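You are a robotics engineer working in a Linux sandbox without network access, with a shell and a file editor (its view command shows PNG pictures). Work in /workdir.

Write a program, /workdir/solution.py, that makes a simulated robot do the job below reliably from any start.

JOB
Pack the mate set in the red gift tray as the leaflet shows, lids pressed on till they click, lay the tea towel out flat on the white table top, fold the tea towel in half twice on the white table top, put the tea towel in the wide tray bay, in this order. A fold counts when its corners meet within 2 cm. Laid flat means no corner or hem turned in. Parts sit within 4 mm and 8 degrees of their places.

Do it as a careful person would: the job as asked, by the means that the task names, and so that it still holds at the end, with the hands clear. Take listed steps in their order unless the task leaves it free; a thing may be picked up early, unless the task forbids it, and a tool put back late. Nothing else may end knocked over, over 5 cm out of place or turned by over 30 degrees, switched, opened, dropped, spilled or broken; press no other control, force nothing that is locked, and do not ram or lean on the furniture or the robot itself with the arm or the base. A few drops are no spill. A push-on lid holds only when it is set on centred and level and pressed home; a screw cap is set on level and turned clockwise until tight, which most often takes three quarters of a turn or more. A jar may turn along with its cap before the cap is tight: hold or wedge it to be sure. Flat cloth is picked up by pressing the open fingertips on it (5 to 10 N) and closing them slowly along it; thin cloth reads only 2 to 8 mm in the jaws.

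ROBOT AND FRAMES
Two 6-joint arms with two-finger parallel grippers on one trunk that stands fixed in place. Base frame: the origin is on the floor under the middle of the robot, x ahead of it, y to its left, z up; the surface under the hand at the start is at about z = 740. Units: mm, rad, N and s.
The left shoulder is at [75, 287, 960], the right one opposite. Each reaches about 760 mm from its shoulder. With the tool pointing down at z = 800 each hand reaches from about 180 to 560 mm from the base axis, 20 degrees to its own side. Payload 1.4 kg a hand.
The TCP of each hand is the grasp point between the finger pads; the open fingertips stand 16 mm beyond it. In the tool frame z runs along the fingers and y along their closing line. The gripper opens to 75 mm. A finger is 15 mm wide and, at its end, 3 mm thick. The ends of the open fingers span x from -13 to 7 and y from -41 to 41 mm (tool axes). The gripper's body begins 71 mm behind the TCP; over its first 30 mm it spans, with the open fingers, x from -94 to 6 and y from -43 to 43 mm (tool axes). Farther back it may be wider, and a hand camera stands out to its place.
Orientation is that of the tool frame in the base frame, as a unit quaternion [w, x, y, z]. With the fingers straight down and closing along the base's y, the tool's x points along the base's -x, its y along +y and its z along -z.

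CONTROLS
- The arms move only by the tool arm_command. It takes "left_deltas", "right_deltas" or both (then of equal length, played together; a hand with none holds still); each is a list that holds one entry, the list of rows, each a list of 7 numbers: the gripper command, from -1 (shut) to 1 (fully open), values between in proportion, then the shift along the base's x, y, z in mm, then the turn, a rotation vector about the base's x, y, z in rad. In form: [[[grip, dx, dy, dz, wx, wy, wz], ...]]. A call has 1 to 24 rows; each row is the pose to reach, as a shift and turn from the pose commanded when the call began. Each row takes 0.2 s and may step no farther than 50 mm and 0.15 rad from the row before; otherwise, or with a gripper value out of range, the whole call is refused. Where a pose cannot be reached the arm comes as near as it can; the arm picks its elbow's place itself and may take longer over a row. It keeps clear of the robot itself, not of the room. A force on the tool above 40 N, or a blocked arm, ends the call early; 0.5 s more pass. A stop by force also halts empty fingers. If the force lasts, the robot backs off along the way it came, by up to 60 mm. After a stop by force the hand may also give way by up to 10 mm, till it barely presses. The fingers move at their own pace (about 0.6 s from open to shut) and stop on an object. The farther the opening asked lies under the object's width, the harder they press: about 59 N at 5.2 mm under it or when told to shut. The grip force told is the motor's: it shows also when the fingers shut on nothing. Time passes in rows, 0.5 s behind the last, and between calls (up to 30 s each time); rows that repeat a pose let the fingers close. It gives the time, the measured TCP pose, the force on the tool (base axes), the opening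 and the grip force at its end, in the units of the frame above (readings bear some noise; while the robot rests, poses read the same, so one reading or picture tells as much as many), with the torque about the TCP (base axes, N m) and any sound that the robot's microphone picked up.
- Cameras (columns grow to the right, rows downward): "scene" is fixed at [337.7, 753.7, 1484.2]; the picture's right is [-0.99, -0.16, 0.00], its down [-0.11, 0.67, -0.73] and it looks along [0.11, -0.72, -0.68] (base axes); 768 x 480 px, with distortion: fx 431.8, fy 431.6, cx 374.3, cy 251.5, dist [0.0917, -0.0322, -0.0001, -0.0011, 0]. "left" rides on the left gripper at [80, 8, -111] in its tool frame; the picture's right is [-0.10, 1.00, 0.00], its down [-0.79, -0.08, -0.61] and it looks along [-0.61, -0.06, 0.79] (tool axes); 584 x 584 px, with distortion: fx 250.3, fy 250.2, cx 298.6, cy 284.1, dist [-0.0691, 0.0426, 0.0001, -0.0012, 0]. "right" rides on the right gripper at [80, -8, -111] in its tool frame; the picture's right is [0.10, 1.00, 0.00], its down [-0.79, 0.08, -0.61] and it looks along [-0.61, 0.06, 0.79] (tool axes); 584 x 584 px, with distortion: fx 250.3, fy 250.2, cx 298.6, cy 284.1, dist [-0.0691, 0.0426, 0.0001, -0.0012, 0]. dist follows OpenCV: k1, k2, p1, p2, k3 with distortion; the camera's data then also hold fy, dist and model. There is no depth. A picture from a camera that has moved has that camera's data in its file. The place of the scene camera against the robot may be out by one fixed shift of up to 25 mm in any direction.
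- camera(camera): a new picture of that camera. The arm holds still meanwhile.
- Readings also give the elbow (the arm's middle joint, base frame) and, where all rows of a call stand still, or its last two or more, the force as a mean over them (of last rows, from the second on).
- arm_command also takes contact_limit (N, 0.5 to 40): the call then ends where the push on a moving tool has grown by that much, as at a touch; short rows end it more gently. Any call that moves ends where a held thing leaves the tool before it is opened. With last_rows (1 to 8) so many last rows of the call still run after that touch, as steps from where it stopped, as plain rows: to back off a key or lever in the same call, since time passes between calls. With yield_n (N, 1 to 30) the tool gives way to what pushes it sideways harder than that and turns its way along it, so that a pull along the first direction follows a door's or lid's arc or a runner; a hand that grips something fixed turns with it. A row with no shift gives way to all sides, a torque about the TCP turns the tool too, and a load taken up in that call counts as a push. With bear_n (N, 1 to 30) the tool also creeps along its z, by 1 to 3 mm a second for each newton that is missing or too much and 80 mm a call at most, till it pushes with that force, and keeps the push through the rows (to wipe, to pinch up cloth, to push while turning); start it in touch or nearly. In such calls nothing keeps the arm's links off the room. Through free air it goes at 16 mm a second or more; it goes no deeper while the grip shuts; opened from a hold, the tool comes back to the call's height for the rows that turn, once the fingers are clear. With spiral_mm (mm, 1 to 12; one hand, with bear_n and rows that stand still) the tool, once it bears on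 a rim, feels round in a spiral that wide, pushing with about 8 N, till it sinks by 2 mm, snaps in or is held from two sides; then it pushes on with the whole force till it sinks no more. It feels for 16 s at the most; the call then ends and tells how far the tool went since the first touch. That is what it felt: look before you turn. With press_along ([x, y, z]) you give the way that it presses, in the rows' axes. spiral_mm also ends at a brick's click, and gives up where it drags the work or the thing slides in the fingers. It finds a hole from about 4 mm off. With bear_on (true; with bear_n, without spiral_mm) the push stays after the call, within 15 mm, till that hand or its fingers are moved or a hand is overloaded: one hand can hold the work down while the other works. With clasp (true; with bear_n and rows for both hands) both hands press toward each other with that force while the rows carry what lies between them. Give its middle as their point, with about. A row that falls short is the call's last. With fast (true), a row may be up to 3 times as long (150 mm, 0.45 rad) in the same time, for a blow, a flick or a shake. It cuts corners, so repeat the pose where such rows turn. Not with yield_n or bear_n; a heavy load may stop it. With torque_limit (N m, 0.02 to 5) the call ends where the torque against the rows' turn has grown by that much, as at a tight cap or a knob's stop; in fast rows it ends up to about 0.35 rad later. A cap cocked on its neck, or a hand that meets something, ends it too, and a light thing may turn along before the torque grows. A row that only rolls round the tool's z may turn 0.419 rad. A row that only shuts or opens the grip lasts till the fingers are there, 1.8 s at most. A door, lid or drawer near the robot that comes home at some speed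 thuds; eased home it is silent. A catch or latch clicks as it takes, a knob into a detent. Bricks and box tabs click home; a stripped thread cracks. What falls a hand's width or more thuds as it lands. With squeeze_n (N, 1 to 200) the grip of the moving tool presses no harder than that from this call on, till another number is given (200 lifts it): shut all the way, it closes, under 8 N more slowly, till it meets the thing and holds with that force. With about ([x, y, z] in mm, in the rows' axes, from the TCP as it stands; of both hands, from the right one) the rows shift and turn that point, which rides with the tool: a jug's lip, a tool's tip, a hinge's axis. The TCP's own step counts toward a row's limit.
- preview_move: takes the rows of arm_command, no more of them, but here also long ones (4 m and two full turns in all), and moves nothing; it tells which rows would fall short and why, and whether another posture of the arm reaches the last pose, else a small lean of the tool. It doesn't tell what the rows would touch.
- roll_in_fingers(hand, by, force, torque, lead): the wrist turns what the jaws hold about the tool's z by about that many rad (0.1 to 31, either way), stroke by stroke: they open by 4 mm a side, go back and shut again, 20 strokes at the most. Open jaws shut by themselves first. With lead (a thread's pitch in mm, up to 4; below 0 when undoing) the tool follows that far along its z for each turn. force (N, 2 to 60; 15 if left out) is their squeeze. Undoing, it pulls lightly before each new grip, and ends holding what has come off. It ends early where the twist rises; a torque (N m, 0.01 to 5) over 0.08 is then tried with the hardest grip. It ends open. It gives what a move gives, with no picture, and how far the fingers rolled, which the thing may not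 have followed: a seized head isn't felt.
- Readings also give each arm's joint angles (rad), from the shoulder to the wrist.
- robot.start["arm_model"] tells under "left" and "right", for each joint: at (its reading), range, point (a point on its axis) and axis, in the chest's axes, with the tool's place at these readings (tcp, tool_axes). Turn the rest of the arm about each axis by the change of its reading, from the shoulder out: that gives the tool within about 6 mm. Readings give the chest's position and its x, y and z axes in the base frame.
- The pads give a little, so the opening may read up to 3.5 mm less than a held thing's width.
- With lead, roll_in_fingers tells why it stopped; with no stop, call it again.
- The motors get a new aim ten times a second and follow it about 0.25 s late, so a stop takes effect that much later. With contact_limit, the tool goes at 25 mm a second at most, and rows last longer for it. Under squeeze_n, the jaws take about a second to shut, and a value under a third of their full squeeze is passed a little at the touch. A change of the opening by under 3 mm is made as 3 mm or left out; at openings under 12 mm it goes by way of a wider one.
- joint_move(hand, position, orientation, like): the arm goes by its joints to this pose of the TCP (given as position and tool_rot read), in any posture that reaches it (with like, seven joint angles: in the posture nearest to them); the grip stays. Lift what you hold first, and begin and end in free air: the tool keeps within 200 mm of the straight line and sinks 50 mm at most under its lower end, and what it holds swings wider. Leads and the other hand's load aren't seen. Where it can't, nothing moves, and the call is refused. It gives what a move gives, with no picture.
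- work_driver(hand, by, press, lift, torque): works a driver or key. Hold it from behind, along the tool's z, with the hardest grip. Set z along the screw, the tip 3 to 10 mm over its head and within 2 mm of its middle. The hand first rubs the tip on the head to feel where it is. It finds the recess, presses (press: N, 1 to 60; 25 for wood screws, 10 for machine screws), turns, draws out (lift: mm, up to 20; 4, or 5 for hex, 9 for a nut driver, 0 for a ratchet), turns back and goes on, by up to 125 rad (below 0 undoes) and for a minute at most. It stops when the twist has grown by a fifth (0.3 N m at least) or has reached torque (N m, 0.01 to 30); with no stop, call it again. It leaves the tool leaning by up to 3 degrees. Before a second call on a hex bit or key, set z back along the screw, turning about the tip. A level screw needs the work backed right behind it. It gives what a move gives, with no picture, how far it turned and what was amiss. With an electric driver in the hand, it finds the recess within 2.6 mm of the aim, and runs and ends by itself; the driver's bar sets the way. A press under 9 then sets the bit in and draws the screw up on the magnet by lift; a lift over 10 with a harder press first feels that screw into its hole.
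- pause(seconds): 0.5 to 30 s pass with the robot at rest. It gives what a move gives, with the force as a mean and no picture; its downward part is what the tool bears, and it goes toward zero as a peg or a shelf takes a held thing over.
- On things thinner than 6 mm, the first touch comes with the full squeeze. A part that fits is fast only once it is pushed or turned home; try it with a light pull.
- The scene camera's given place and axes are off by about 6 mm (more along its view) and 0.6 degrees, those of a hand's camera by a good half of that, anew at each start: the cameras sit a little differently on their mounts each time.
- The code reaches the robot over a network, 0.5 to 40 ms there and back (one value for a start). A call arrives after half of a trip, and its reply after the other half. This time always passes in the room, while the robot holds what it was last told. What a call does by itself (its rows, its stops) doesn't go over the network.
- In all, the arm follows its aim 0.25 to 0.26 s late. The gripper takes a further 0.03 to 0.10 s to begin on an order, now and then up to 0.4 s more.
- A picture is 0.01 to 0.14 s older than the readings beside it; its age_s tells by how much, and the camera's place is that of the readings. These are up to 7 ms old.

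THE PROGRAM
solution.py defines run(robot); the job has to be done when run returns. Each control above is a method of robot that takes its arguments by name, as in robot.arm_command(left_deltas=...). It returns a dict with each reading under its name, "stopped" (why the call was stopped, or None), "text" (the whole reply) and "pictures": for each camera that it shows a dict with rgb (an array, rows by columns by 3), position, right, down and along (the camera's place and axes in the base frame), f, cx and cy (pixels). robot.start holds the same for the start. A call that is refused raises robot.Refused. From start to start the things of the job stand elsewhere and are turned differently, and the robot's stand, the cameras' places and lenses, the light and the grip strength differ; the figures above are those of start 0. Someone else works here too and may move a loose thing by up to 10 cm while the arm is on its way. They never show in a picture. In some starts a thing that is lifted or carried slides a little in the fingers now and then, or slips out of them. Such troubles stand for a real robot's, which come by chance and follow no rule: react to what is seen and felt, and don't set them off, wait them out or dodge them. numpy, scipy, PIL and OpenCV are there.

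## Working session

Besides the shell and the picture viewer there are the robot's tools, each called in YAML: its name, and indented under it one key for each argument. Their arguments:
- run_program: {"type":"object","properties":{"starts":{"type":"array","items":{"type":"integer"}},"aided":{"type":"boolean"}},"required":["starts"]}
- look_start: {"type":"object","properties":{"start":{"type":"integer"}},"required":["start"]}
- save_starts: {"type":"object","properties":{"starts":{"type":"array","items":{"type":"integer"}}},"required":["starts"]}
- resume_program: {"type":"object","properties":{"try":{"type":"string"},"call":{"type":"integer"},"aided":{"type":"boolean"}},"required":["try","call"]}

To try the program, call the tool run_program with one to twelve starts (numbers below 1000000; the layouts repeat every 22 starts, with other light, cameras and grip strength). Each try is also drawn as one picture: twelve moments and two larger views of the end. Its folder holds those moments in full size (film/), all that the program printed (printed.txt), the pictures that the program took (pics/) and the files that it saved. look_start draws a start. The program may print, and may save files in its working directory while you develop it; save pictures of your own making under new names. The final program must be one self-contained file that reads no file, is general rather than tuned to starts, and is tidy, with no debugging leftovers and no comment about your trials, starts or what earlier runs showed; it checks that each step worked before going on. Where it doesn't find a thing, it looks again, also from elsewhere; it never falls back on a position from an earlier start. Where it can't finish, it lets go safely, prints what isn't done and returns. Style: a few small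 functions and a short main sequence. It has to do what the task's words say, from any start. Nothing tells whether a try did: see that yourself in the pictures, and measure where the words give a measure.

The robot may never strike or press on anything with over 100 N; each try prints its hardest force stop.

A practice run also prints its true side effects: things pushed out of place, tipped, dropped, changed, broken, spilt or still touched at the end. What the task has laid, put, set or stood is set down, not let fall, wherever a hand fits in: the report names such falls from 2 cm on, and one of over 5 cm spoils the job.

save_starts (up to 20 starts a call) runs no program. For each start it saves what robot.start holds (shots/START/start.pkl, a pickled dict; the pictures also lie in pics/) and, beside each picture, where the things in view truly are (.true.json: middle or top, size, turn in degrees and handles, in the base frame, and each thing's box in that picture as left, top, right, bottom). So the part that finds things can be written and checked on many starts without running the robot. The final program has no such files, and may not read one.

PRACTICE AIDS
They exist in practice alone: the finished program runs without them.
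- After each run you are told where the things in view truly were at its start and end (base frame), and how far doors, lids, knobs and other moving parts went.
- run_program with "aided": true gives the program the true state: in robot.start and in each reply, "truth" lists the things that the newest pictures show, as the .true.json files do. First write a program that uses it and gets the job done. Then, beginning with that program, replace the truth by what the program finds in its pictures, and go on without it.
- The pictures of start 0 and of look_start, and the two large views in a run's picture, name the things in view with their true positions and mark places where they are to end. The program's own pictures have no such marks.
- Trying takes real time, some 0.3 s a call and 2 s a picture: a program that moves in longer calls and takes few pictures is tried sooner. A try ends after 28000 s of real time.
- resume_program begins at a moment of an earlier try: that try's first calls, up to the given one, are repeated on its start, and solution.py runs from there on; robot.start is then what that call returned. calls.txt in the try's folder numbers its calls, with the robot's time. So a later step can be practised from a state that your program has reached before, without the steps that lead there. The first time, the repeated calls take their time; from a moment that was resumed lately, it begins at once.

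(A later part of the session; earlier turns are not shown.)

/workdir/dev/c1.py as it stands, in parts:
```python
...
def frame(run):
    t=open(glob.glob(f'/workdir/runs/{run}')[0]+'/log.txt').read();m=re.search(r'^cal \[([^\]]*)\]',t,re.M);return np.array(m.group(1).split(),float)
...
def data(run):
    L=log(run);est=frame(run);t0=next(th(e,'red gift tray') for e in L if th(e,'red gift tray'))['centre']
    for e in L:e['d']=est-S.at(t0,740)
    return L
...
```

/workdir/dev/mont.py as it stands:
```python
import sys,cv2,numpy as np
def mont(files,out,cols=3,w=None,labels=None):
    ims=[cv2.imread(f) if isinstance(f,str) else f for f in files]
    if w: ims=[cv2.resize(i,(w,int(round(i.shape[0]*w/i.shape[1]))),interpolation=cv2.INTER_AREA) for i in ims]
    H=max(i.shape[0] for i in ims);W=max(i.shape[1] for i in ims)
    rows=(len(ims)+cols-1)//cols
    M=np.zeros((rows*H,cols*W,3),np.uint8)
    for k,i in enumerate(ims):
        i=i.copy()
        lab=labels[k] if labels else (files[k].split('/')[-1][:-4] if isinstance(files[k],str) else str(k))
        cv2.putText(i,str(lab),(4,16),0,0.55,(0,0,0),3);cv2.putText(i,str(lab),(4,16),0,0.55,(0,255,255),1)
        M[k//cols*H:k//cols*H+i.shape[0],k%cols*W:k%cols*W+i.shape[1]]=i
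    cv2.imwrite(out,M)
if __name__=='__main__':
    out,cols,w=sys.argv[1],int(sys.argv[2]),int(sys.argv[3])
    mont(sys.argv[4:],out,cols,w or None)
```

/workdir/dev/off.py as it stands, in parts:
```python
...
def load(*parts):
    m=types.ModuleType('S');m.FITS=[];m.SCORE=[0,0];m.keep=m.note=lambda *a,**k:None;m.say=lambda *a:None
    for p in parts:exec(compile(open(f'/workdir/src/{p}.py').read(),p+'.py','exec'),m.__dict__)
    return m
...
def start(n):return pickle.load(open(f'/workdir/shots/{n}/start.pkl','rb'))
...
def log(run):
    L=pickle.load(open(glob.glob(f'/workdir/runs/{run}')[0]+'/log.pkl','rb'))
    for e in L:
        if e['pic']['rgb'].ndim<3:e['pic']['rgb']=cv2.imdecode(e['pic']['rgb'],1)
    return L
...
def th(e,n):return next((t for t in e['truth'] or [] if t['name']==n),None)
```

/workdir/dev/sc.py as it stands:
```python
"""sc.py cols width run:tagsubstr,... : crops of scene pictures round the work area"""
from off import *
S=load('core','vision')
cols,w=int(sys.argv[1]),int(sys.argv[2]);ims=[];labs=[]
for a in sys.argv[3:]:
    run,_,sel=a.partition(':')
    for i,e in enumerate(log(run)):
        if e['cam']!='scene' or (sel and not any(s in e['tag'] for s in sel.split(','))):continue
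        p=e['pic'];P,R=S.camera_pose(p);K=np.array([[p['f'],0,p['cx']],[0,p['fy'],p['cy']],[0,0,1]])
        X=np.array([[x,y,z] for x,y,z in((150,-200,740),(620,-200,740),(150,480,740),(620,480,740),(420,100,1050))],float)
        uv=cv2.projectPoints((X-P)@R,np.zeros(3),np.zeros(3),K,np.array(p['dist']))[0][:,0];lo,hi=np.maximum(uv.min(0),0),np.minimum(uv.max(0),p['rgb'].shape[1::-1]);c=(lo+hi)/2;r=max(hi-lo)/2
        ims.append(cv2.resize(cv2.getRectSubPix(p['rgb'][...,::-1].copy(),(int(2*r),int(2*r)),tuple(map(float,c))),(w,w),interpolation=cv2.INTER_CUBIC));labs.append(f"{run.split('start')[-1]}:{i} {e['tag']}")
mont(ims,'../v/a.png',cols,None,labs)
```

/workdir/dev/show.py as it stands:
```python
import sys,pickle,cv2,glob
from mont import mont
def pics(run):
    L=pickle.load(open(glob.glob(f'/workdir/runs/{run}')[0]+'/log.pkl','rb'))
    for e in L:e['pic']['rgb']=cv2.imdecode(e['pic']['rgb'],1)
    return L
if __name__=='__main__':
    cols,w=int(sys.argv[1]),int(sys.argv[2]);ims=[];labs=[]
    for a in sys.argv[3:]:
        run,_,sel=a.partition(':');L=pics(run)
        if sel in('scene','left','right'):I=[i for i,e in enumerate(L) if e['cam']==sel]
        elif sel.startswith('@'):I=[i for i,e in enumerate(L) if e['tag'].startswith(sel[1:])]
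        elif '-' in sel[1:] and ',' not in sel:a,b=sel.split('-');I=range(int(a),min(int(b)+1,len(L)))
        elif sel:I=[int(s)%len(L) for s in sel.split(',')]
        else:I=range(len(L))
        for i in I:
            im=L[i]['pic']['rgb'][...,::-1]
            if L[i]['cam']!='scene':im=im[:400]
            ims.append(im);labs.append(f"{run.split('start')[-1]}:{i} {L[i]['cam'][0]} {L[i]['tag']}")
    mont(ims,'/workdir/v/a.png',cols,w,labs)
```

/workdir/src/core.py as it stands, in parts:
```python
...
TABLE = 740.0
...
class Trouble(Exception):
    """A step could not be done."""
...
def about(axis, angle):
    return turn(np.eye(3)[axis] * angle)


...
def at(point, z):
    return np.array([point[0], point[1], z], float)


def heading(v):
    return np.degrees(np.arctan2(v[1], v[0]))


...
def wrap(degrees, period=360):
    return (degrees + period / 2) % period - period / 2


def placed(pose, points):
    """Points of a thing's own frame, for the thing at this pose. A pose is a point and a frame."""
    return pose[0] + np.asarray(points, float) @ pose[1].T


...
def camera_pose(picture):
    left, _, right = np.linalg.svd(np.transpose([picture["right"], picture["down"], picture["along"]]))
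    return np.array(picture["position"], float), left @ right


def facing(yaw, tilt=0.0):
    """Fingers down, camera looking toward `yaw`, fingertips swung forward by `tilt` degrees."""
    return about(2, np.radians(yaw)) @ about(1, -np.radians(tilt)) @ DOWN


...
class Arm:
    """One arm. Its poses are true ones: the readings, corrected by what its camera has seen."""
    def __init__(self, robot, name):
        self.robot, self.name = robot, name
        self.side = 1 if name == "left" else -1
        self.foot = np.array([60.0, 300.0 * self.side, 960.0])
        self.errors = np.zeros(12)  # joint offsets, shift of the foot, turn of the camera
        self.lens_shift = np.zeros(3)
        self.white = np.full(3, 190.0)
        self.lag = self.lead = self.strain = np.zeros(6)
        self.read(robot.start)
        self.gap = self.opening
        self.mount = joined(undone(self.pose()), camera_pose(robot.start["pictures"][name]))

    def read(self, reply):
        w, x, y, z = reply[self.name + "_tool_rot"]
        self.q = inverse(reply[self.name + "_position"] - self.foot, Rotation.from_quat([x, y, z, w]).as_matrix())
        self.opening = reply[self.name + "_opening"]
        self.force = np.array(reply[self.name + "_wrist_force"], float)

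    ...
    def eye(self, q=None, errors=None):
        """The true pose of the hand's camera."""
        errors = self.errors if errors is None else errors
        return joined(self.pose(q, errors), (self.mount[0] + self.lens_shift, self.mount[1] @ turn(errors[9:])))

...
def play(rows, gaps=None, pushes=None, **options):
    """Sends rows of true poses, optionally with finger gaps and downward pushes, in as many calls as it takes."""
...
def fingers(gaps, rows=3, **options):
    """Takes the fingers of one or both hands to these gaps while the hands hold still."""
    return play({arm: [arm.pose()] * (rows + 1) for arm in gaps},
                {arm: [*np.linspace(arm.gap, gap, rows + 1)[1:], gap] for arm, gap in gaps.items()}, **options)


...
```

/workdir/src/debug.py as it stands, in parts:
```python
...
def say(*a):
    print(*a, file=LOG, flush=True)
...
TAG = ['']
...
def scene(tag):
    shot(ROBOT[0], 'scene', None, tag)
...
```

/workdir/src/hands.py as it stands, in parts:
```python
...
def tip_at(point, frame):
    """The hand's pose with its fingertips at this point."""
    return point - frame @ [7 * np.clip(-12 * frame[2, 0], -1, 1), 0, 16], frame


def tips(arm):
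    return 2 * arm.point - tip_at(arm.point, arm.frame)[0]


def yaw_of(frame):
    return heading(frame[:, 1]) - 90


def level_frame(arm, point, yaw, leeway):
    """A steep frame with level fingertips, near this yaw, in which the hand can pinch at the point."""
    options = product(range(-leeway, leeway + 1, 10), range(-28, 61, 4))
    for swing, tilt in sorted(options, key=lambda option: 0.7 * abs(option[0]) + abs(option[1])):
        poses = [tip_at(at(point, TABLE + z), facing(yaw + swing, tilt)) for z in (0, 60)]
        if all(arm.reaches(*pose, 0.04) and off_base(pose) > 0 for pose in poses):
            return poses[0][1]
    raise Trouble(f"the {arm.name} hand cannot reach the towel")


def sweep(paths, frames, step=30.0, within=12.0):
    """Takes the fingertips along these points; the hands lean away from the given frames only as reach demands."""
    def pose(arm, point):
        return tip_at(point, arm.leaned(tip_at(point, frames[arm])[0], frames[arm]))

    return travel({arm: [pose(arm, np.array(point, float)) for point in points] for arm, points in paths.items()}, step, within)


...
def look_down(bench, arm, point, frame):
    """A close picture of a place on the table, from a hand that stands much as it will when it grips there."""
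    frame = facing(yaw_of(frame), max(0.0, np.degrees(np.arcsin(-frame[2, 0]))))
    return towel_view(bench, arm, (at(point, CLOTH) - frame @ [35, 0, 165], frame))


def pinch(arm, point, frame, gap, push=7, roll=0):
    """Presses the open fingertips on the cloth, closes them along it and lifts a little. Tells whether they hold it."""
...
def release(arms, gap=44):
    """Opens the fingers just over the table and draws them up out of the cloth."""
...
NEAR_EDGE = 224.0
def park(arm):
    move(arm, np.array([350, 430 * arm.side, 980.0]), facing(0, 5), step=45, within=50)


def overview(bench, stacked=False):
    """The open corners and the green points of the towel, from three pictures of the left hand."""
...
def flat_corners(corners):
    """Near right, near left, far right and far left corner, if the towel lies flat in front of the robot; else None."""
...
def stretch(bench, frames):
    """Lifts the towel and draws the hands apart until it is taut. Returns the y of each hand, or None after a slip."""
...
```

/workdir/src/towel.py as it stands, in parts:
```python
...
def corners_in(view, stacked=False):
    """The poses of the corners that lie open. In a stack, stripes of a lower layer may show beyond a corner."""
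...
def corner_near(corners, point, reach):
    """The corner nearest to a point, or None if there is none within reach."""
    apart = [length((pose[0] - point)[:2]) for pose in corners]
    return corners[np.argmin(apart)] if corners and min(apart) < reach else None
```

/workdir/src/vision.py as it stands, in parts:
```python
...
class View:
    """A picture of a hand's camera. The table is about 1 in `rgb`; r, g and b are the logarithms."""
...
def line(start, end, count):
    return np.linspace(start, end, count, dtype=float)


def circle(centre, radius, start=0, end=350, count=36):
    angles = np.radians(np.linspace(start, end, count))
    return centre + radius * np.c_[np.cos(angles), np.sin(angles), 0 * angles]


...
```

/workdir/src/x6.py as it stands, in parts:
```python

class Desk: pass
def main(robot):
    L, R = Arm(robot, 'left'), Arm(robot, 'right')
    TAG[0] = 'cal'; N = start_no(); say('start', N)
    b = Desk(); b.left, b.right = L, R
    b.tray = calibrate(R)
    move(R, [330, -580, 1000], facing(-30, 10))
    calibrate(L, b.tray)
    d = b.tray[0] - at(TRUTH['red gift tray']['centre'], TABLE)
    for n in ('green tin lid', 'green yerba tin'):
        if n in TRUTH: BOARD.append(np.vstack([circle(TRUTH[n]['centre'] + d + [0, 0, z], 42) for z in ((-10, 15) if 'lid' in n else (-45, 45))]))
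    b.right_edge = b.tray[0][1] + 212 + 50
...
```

```bash
cd /workdir/dev; python3 sc.py 6 300 014_start2 014_start3 014_start6; cd ..; grep -A7 "take_end right True \[560.1" runs/014_start3/log.txt | cut -c1-170; grep -A7 "take_end right True \[552" runs/014_start3/log.txt | cut -c1-170
```

```text
take_end right True [560.1 -62.  741.8] 97 87 24
  t238.2 r671 r n6 [560.  -64.5 782.3] e [ 1.  -0.3  0.9] [ 0.1 -0.2  0.3] F [0.8 0.9 1.5] op 24.5  
  t239.9 r674 r n6 [560.  -64.5 759.3] e [-1.7 -0.2 -1. ] [-0.5  0.2 -0.1] F [0.4 1.  6.3] op 24.5  
floor 1.0
  t246.6 r686 r n16 [560.  -64.5 770.3] e [-0.6 -1.3 -3.3] [0.1 0.2 0.2] F [-1.7  0.7 -1.5] op 0.0  
  t248.2 r687 r n4 [559.4 -65.8 767. ] e [1.2 0.6 3.1] [ 0.1 -0.3  0. ] F [-2.4 -0.2 -0.7] op 44.4  
  t250.7 r689 r n10 [556. -58. 899.] e [ 0.3 -1.1 -1.7] [ 0.2  0.2 -0.3] F [-1.2  0.2 -1.9] op 44.4  
  t252.4 r690 r n6 [ 564.  -103.8  900.5] e [ 0.5  1.  -1.8] [-0.3 -0.5  0. ] F [-6.  -1.4 -1.5] op 74.9  
take_end right True [552.  -64.3 741.4] 95 85 34
  t254.3 r692 r n5 [551.8 -65.6 782.4] e [-2.4  1.6 -1.1] [0.3 0.3 0.1] F [2.8 0.4 1.6] op 34.1  
  t256.0 r695 r n6 [551.8 -65.6 759.4] e [ 0.4 -3.2 -1.3] [-0.6  0.2 -0. ] F [-0.3  0.8  7.8] op 34.1  
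floor 0.7
  t258.9 r700 r n16 [551.8 -65.6 770.1] e [  3.4  -0.5 -10.1] [-0.6 -0.8  0.1] F [-0.3 -0.3  0.3] op 12.2  stopped in row 6 (right hand): the held thing left the tool; th
    >> ['stopped in row 6 (right hand): the held thing left the tool; the commanded pose is now the measured one']
  t260.3 r703 r n2 [551.8 -65.6 770.1] e [-0.1 -3.1 -9.5] [-0.5  0.  -0.2] F [ 4.4  2.9 -0.3] op 1.7  
  t261.2 r704 r n2 [551.8 -65.6 770.1] e [-5.2 -3.5 -7.5] [-0.8  1.2  0. ] F [-0.9 -0.6 -0.7] op 1.7  
```

View /workdir/v/a.png

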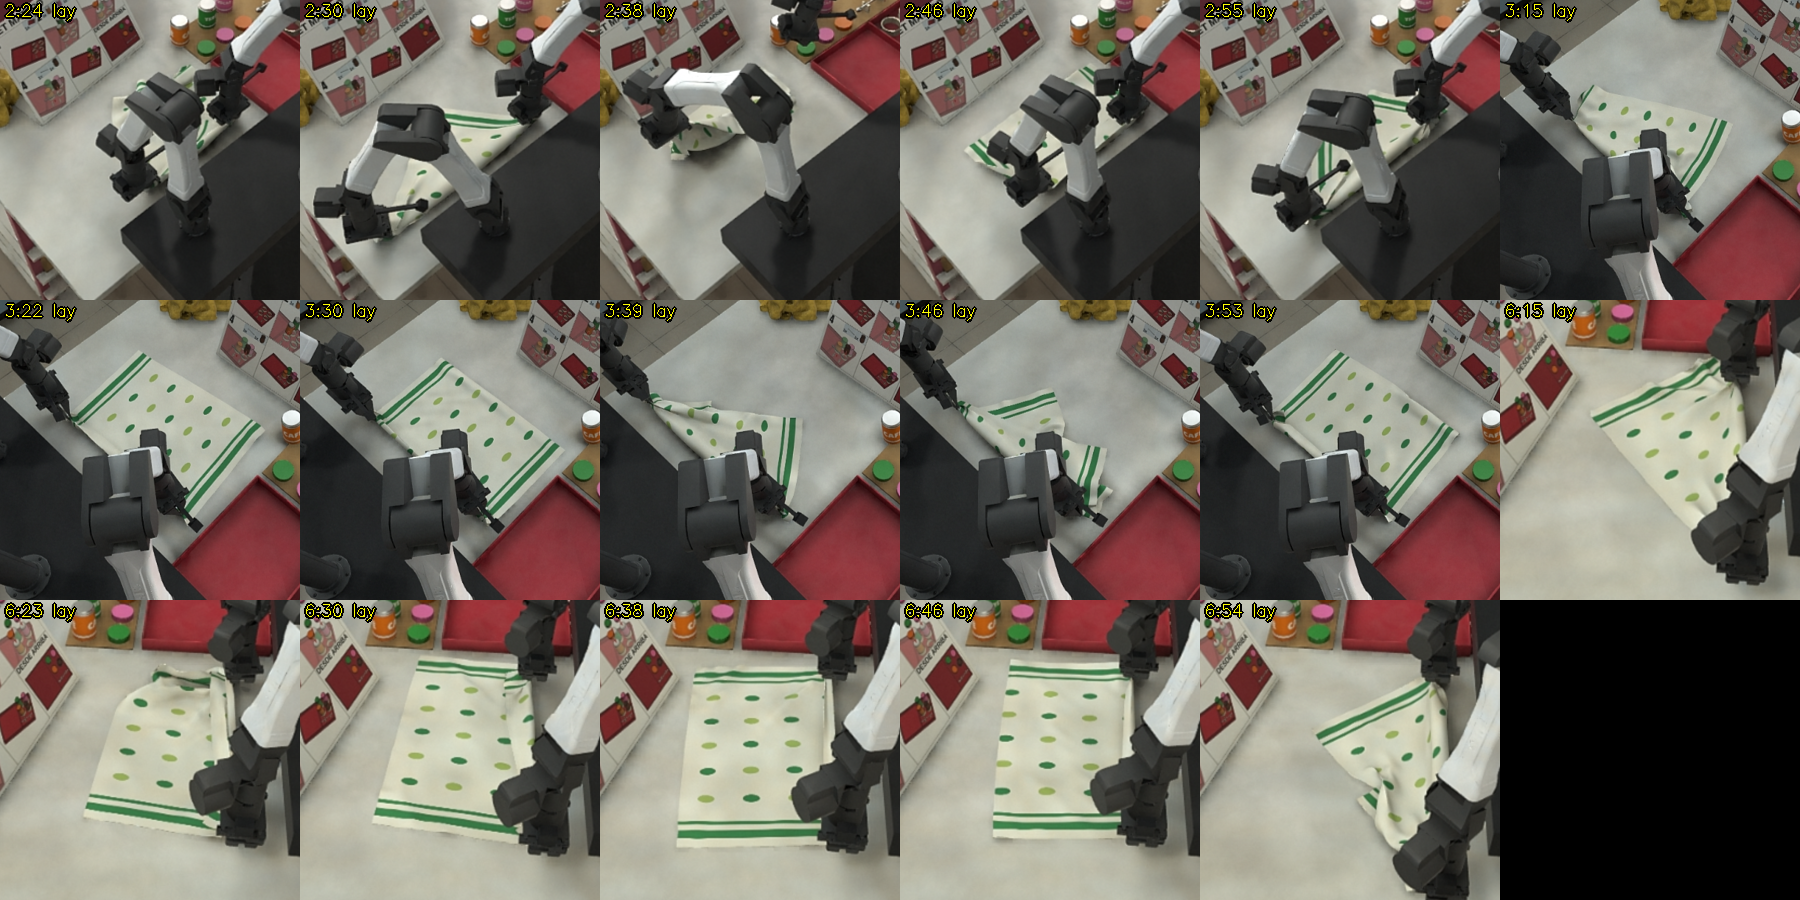

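```bash
cd /workdir/dev; python3 show.py 3 584 014_start3:23,24,31,32,26,27 014_start6:39,40,47
```

```text
(no output)
```

View /workdir/v/a.png

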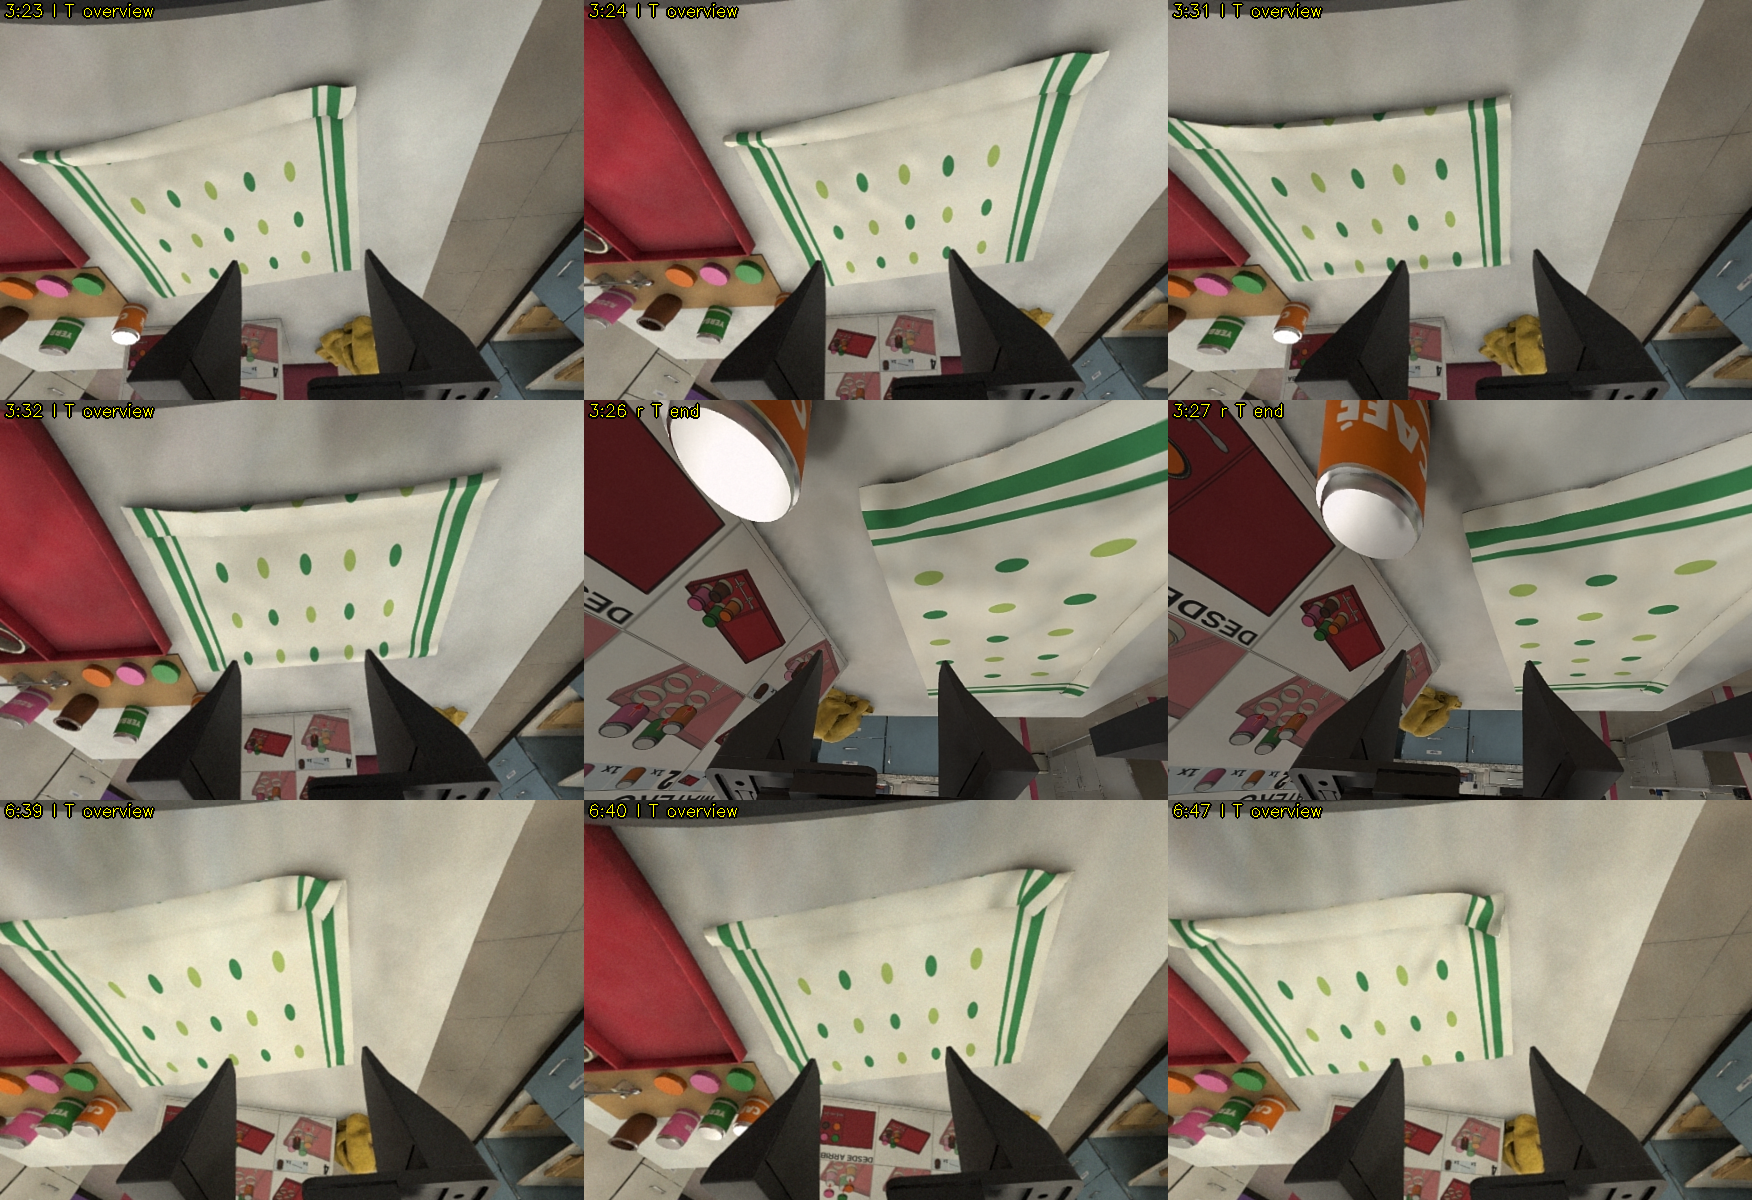

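```bash
cd /workdir/dev; cat > p1.py <<'E'
from off import *
S=load('core','vision')
ims=[]
for s in (39,0,30,10):
    st=pickle.load(open(f'/workdir/shots/{s}/start.pkl','rb'));p=st['pictures']['scene'];P,R=S.camera_pose(p);K=np.array([[p['f'],0,p['cx']],[0,p['fy'],p['cy']],[0,0,1]])
    im=cv2.resize((np.clip((np.array(p['rgb'])/255.)**.55,0,1)*255).astype(np.uint8)[...,::-1].copy(),None,fx=1.2,fy=1.2)
    for z,c in((835,(0,0,255)),(919,(0,255,0))):
        X=np.vstack([S.line([0,475,z],[163,475,z],9),S.line([163,475,z],[163,-475,z],30),S.line([163,-475,z],[0,-475,z],9)])
        uv=cv2.projectPoints((X-P)@R,np.zeros(3),np.zeros(3),K,np.array(p['dist']))[0][:,0]*1.2
        for u in uv:
            if np.abs(u).max()<3000:cv2.circle(im,tuple(int(x) for x in u),1,c,-1)
    ims.append(im)
mont(ims,'../v/a.png',2,900,['39','0','30','10'])
E
python3 p1.py
```

```text
(no output)
```

View /workdir/v/a.png

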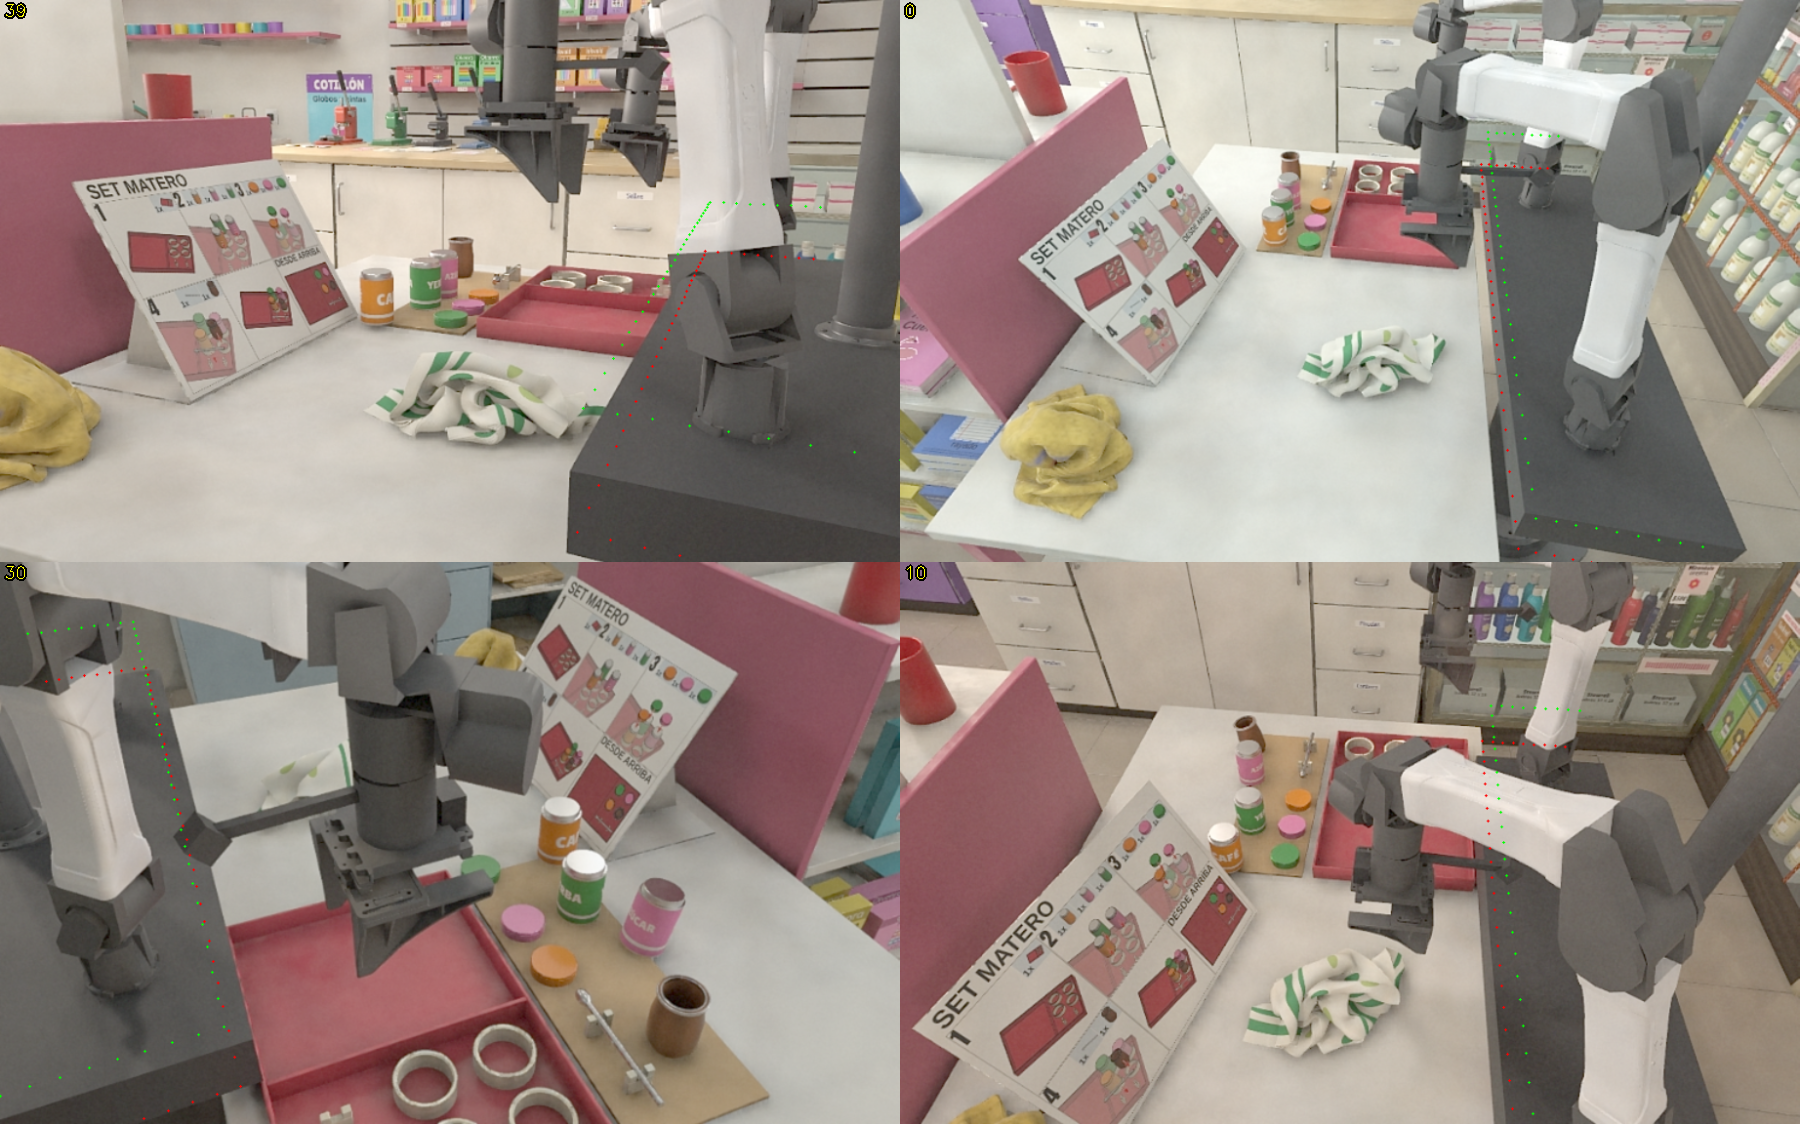

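```bash
cd /workdir; grep -n "PIC 2[2-6]" -B1 runs/014_start3/log.txt | cut -c1-120; awk 'NR>=100 && NR<=112' runs/014_start3/calls.txt | cut -c1-100; grep -n "PIC 4[1]" -B1 runs/014_start6/log.txt | cut -c1-120; grep -n camera runs/014_start6/calls.txt | sed -n 39,43p; grep -n camera runs/014_start3/calls.txt | sed -n 23,27p; cat dev/off.py; cat build.py
```

```text
162-  t214.5 r645 l n2 [248.  325.4 764. ] e [-1.2 -0.7  1.2] [-0.9 -0.1  0.1] F [-0.8 -2.3  2.9] op 2.6  
163:PIC 22 scene lay [[267, -135, 742], [265, 327, 742], [533, 369, 741], [582, -99, 741]] 0.88 759.0
--
169-  t225.6 r658 l n15 [ 285.   270.9 1030. ] e [-0.4 -1.3 -1. ] [-0.3  0.5  0. ] F [-0.8  0.2 -2.1] op 74.6  
170:PIC 23 left T overview [[283, -132, 744], [258, 330, 743], [532, 368, 741], [581, -100, 741]] 0.89 758.0
171-  t227.5 r660 l n5 [ 285.   100.9 1030. ] e [ 2.  -0.8 -1.7] [-0.  -0.2 -0.1] F [-2.2  3.5 -2.8] op 74.6  
172:PIC 24 left T overview [[283, -132, 744], [258, 330, 743], [532, 368, 741], [581, -100, 741]] 0.89 758.0
173-  t229.2 r663 l n5 [ 285.   -69.1 1030. ] e [-1.   3.  -0.2] [0.4 0.1 0. ] F [-2.6  3.7 -3.2] op 74.6  
174:PIC 25 left T overview [[283, -132, 744], [258, 330, 743], [532, 368, 741], [581, -100, 741]] 0.89 758.0
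--
177-  t236.1 r668 r n15 [549.2 -74.2 904.1] e [-0.   1.1 -0.5] [ 0.1  0.3 -0.5] F [-5.5 -2.2 -1.2] op 74.4  
178:PIC 26 right T end [[283, -132, 744], [258, 330, 743], [532, 368, 741], [581, -100, 741]] 0.89 758.0
100 213.5 s arm_command
101 214.5 s arm_command
102 214.5 s camera
103 216.4 s arm_command
104 218.4 s arm_command
105 222.1 s arm_command
106 225.6 s arm_command
107 225.6 s camera
108 227.5 s arm_command
109 227.5 s camera
110 229.2 s arm_command
111 229.2 s camera
112 232.5 s arm_command
316-  t407.4 r864 l n5 [ 285.   -13.1 1030. ] e [ 2.2 -0.5  0.5] [-0.1 -0.1 -0.1] F [-1.3  4.  -2.3] op 75.0  
317:PIC 41 left T overview [[267, -88, 747], [266, 356, 742], [522, 416, 742], [554, -50, 749]] 0.89 756.0
192:192 387.5 s camera
197:197 403.8 s camera
199:199 405.6 s camera
201:201 407.4 s camera
204:204 414.1 s camera
102:102 214.5 s camera
107:107 225.6 s camera
109:109 227.5 s camera
111:111 229.2 s camera
114:114 236.1 s camera
"""offline harness: load src parts, rebuild Views from logs"""
import sys,pickle,cv2,glob,types,numpy as np
from mont import mont
np.set_printoptions(precision=1,suppress=True,linewidth=200)
def load(*parts):
    m=types.ModuleType('S');m.FITS=[];m.SCORE=[0,0];m.keep=m.note=lambda *a,**k:None;m.say=lambda *a:None
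    for p in parts:exec(compile(open(f'/workdir/src/{p}.py').read(),p+'.py','exec'),m.__dict__)
    return m
class Rob:
    def __init__(s,start):s.start=start;s.pic=None
    def camera(s,camera):return dict(pictures={camera:s.pic})
def start(n):return pickle.load(open(f'/workdir/shots/{n}/start.pkl','rb'))
def view(S,arm,pic):
    arm.robot.pic=pic;return S.View(arm)
def log(run):
    L=pickle.load(open(glob.glob(f'/workdir/runs/{run}')[0]+'/log.pkl','rb'))
    for e in L:
        if e['pic']['rgb'].ndim<3:e['pic']['rgb']=cv2.imdecode(e['pic']['rgb'],1)
    return L
def replay(S,e):
    arm=S.Arm.__new__(S.Arm);arm.__dict__.update(e['arm']);arm.robot=Rob(None);v=view(S,arm,e['pic']);v.raw=e['pic']['rgb'];return v
def canvas(v,sc=2,gamma=.75):
    im=getattr(v,'raw',v.rgb*190);im=(np.clip(im/255.,0,1)**gamma*255).astype(np.uint8)
    return cv2.resize(im[...,::-1],None,fx=sc,fy=sc,interpolation=cv2.INTER_CUBIC)
def dots(im,uv,sc=2,col=(0,255,255),r=1):
    for u in (np.reshape(uv,(-1,2))+.5)*sc-.5:
        if abs(u).max()<5000:cv2.circle(im,(int(u[0]*16),int(u[1]*16)),int(16*r),col,-1,cv2.LINE_AA,4)
    return im
def drawfit(S,v,pose,sc=2,im=None,k=-1):
    im=canvas(v,sc) if im is None else im;found,hit=S.FITS[k];i=0
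    for w,P,px,n in found:
        h=hit[i:i+len(P)];i+=len(P)
        if w is v:uv=v.project(S.placed(pose,P));dots(im,uv[h],sc,(0,255,0));dots(im,uv[~h],sc,(255,0,255))
    return im
def crop(im,uv,r,sc=2):
    u,w=(np.array(uv)*sc).astype(int);r=int(r*sc);return cv2.getRectSubPix(im,(2*r,2*r),(float(u),float(w)))
def th(e,n):return next((t for t in e['truth'] or [] if t['name']==n),None)
import sys
parts=sys.argv[1:]
src=''.join(open(f'src/{p}.py').read() for p in parts)
compile(src,'solution.py','exec')
open('solution.py','w').write(src)
```

```bash
cd /workdir; cat > dev/state.py <<'E'
"""state.py run -> src/state.py: the calibration of that run, for resumed experiments"""
from c1 import *
run=sys.argv[1];L=log(run);out="\n\nSAVED = {\n"
for n in('left','right'):
    a=[e['arm'] for e in L if e['cam']==n][-1]
    out+=f" '{n}': "+repr({k:(np.round(a[k],6).tolist() if k!='mount' else [np.round(x,7).tolist() for x in a[k]]) for k in('errors','lens_shift','white','mount')})+",\n"
t=next(th(e,'red gift tray') for e in L if th(e,'red gift tray'))
out+=f" 'tray': {frame(run).tolist()}, 'true_tray': {list(map(float,t['centre']))}}}\n"
out+='''class Desk: pass
def restore(robot):
    b = Desk()
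    for n, side in (('left', 1), ('right', -1)):
        a = Arm.__new__(Arm); a.robot, a.name, a.side, a.foot = robot, n, side, np.array([60.0, 300.0 * side, 960.0])
        a.lag = a.lead = a.strain = np.zeros(6)
        for k, v in SAVED[n].items(): setattr(a, k, np.array(v) if k != 'mount' else tuple(map(np.array, v)))
        a.read(robot.start); a.gap = a.opening if a.opening > 9 else 0; setattr(b, n, a)
    b.tray = np.array(SAVED['tray']), np.eye(3); b.right_edge = b.tray[0][1] + 262
    return b
'''
open('/workdir/src/state.py','w').write(out)
E
cd dev; python3 state.py 014_start6; cd ..; sed -n 192,201p runs/014_start6/calls.txt
cat > src/x7.py <<'E'

def soft_frame(arm, point, yaw):
    return level_frame(arm, point, yaw, 20)
def find(b, a, guess, yaw, stacked=False):
    TAG[0] = 'T corner'
    c = corner_near(corners_in(look_down(b, a, placed(guess, [50, 40, 0]), facing(yaw)), stacked), guess[0], 50)
    say('find', a.name, c and c[0], guess[0]); return c or guess
def main(robot):
    b = restore(robot); L, R = b.left, b.right
    V = {403.8: 0, 405.6: 1, 407.4: 2}[round(robot.start['time_s'], 1)]
    far = {R: (np.array([575., -46, 742]), about(2, np.radians(95))), L: (np.array([514., 421, 742]), about(2, np.radians(-85)) @ about(0, np.pi))}
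    park(L)
    def grab(a, c, tag):
        spot, yaw, gap = [((28, 8), 0, 38), ((28, 10), 0, 44), ((22, 22), 45 * a.side * np.sign(c[1][0, 1]), 38)][V]
        for k in range(3):
            c = find(b, a, c, 0); p = placed(c, [spot[0] + 4 * k, spot[1] + 3 * k, 0]); f = soft_frame(a, p, yaw + wrap(heading(c[1][:, 1]), 180))
            ok = pinch(a, p, f, gap + 5 * k); say('GRAB', tag, a.name, k, p, round(yaw_of(f)), a.opening); TAG[0] = 'T pinched'; View(a)
            if ok: return p, f
            release([a])
        raise Trouble('no grip')
    F = {}
    for a in (R, L): F[a] = facing(yaw_of(grab(a, far[a], 'far')[1]))
    sides = stretch(b, F); scene('hang'); TAG[0] = 'T hang'; View(L); View(R)
    for way in ([(430, 1110), (570, 1100), (570, 1100)], [(550, 1045), (NEAR_EDGE + 45, 775), (NEAR_EDGE + 14, 750)]):
        sweep({a: [[x, y, z] for x, z in way] for a, y in sides.items()}, F, 25)
    scene('lay'); TAG[0] = 'T laid'; View(L); View(R)
    if V == 1:
        play({a: [tip_at(at(tips(a), TABLE + z), a.frame) for z in (5, 2, 2, 2)] for a in F}, pushes=[0, 2, 3, 3])
        play({a: [a.pose()] * 8 for a in F}, {a: np.linspace(6, 50, 8) for a in F}, 3)
    else:
        fingers({a: 44 for a in F})
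    TAG[0] = 'T opened'; View(L); View(R)
    release([L, R], 50); TAG[0] = 'T overview'
    cs, _ = overview(b); four = flat_corners(cs); park(L); scene('flat')
    if not four: return
    P, G = {}, {}
    for a, near, far in ((R, four[0], four[2]), (L, four[1], four[3])):
        far = find(b, a, far, 0); P[a], F[a] = grab(a, near, 'near'); G[a] = placed(far, [28, 8 if V < 2 else 20, 0])
    arc = [(.06, 50), (.25, 110), (.5, 135), (.75, 95), (.92, 40), (1, 12)]
    F = {a: facing(yaw_of(F[a])) for a in F}
    sweep({a: [at(P[a] + (G[a] - P[a]) * s, TABLE + z) for s, z in arc] for a in P}, F, 20, 4); TAG[0] = 'T fold1 held'; View(R); View(L); scene('fold1 held')
    fingers({a: 44 for a in P}); TAG[0] = 'T fold1 open'; View(R); View(L)
    release([L, R]); TAG[0] = 'T fold1 overview'; overview(b, True); park(L); scene('fold1')
E
sed -i 's/range(-28, 61, 4))/range(-44, 61, 4))/' src/hands.py
python3 build.py core vision tray towel hands debug state x7
```

```text
192 387.5 s camera
193 394.0 s arm_command
194 395.9 s arm_command
195 399.9 s arm_command
196 403.8 s arm_command
197 403.8 s camera
198 405.6 s arm_command
199 405.6 s camera
200 407.4 s arm_command
201 407.4 s camera
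```

resume_program:
  try: "014_start6"
  call: 196
  aided: true

```text
start 6: the program ran to its end; ended at 462 s after 40 calls; force stops 0; side effects: none; picture: runs/015_start6/film.png
truly, at the start (base frame, mm): green yerba tin middle [600.0, -245.0, 789.0], turned -90.0 degrees; pink sugar tin middle [632.0, -364.0, 789.0], turned 147.0 degrees; orange coffee tin middle [600.0, -165.0, 789.0], turned -90.0 degrees; wooden mate cup middle [637.0, -480.0, 785.0], turned -118.0 degrees; steel drinking straw middle [518.0, -459.0, 770.0], turned -90.0 degrees; green tin lid middle [518.0, -165.0, 754.0], turned -90.0 degrees; pink tin lid middle [518.0, -245.0, 754.0], turned -90.0 degrees; orange tin lid middle [518.0, -325.0, 754.0], turned -90.0 degrees; tea towel middle [408.0, 182.0, 765.0], its own corners [[392.0, 166.0, 741.0], [545.0, 198.0, 741.0], [468.0, 118.0, 756.0], [273.0, 133.0, 741.0]], 18% lying open; white table top top [520.0, -40.0, 740.0], turned -90.0 degrees; wide tray bay top [310.0, -251.0, 745.0], turned -90.0 degrees; red gift tray middle [310.0, -340.0, 757.0], turned -90.0 degrees; mate set board middle [560.0, -340.0, 758.0], turned -90.0 degrees
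truly, at the end (base frame, mm): green yerba tin middle [600.0, -245.0, 789.0], turned -90.0 degrees; pink sugar tin middle [632.0, -364.0, 789.0], turned 147.0 degrees; orange coffee tin middle [600.0, -165.0, 789.0], turned -90.0 degrees; wooden mate cup middle [637.0, -480.0, 785.0], turned -118.0 degrees; steel drinking straw middle [518.0, -459.0, 770.0], turned -90.0 degrees; green tin lid middle [518.0, -165.0, 754.0], turned -90.0 degrees; pink tin lid middle [518.0, -245.0, 754.0], turned -90.0 degrees; orange tin lid middle [518.0, -325.0, 754.0], turned -90.0 degrees; tea towel middle [358.0, 149.0, 742.0], its own corners [[507.0, -82.0, 741.0], [485.0, 390.0, 741.0], [239.0, 378.0, 746.0], [252.0, -87.0, 754.0]], 85% lying open; white table top top [520.0, -40.0, 740.0], turned -90.0 degrees; wide tray bay top [310.0, -251.0, 745.0], turned -90.0 degrees; red gift tray middle [310.0, -340.0, 757.0], turned -90.0 degrees; mate set board middle [560.0, -340.0, 758.0], turned -90.0 degrees
```

```bash
cd /workdir; grep -E "^(GRAB|find|floor|stretch|corners|flat)|scene|>>" runs/015_start6/log.txt | cut -c1-140; tail -1 runs/015_start6/log.txt; cd dev; python3 show.py 4 450 015_start6:1,3,5,6,7,8,9,10,11,12,13,14
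```

```text
find right [570.6 -39.1 741.1] [575. -46. 742.]
floor 3.3
GRAB far right 0 [560.  -12.  741.1] 5 1.0
find left [530.9 413.  742.6] [514. 421. 742.]
floor -3.3
GRAB far left 0 [524.8 384.5 742.6] 4 2.4
stretch 379 375
stretch 403 398
stretch 427 406
PIC 4 scene hang [[303, -76, 746], [335, 362, 744], [405, 364, 962], [400, -61, 950]] 0.35 975.0
PIC 7 scene lay [[507, -83, 741], [485, 390, 741], [237, 349, 751], [222, -74, 779]] 0.85 779.0
corners [array([522., 396.]), array([543., -76.]), array([499., -71.])]
PIC 15 scene flat [[507, -82, 741], [485, 390, 741], [239, 378, 746], [252, -87, 754]] 0.85 755.0
PIC 15 scene flat [[507, -82, 741], [485, 390, 741], [239, 378, 746], [252, -87, 754]] 0.85 755.0
```

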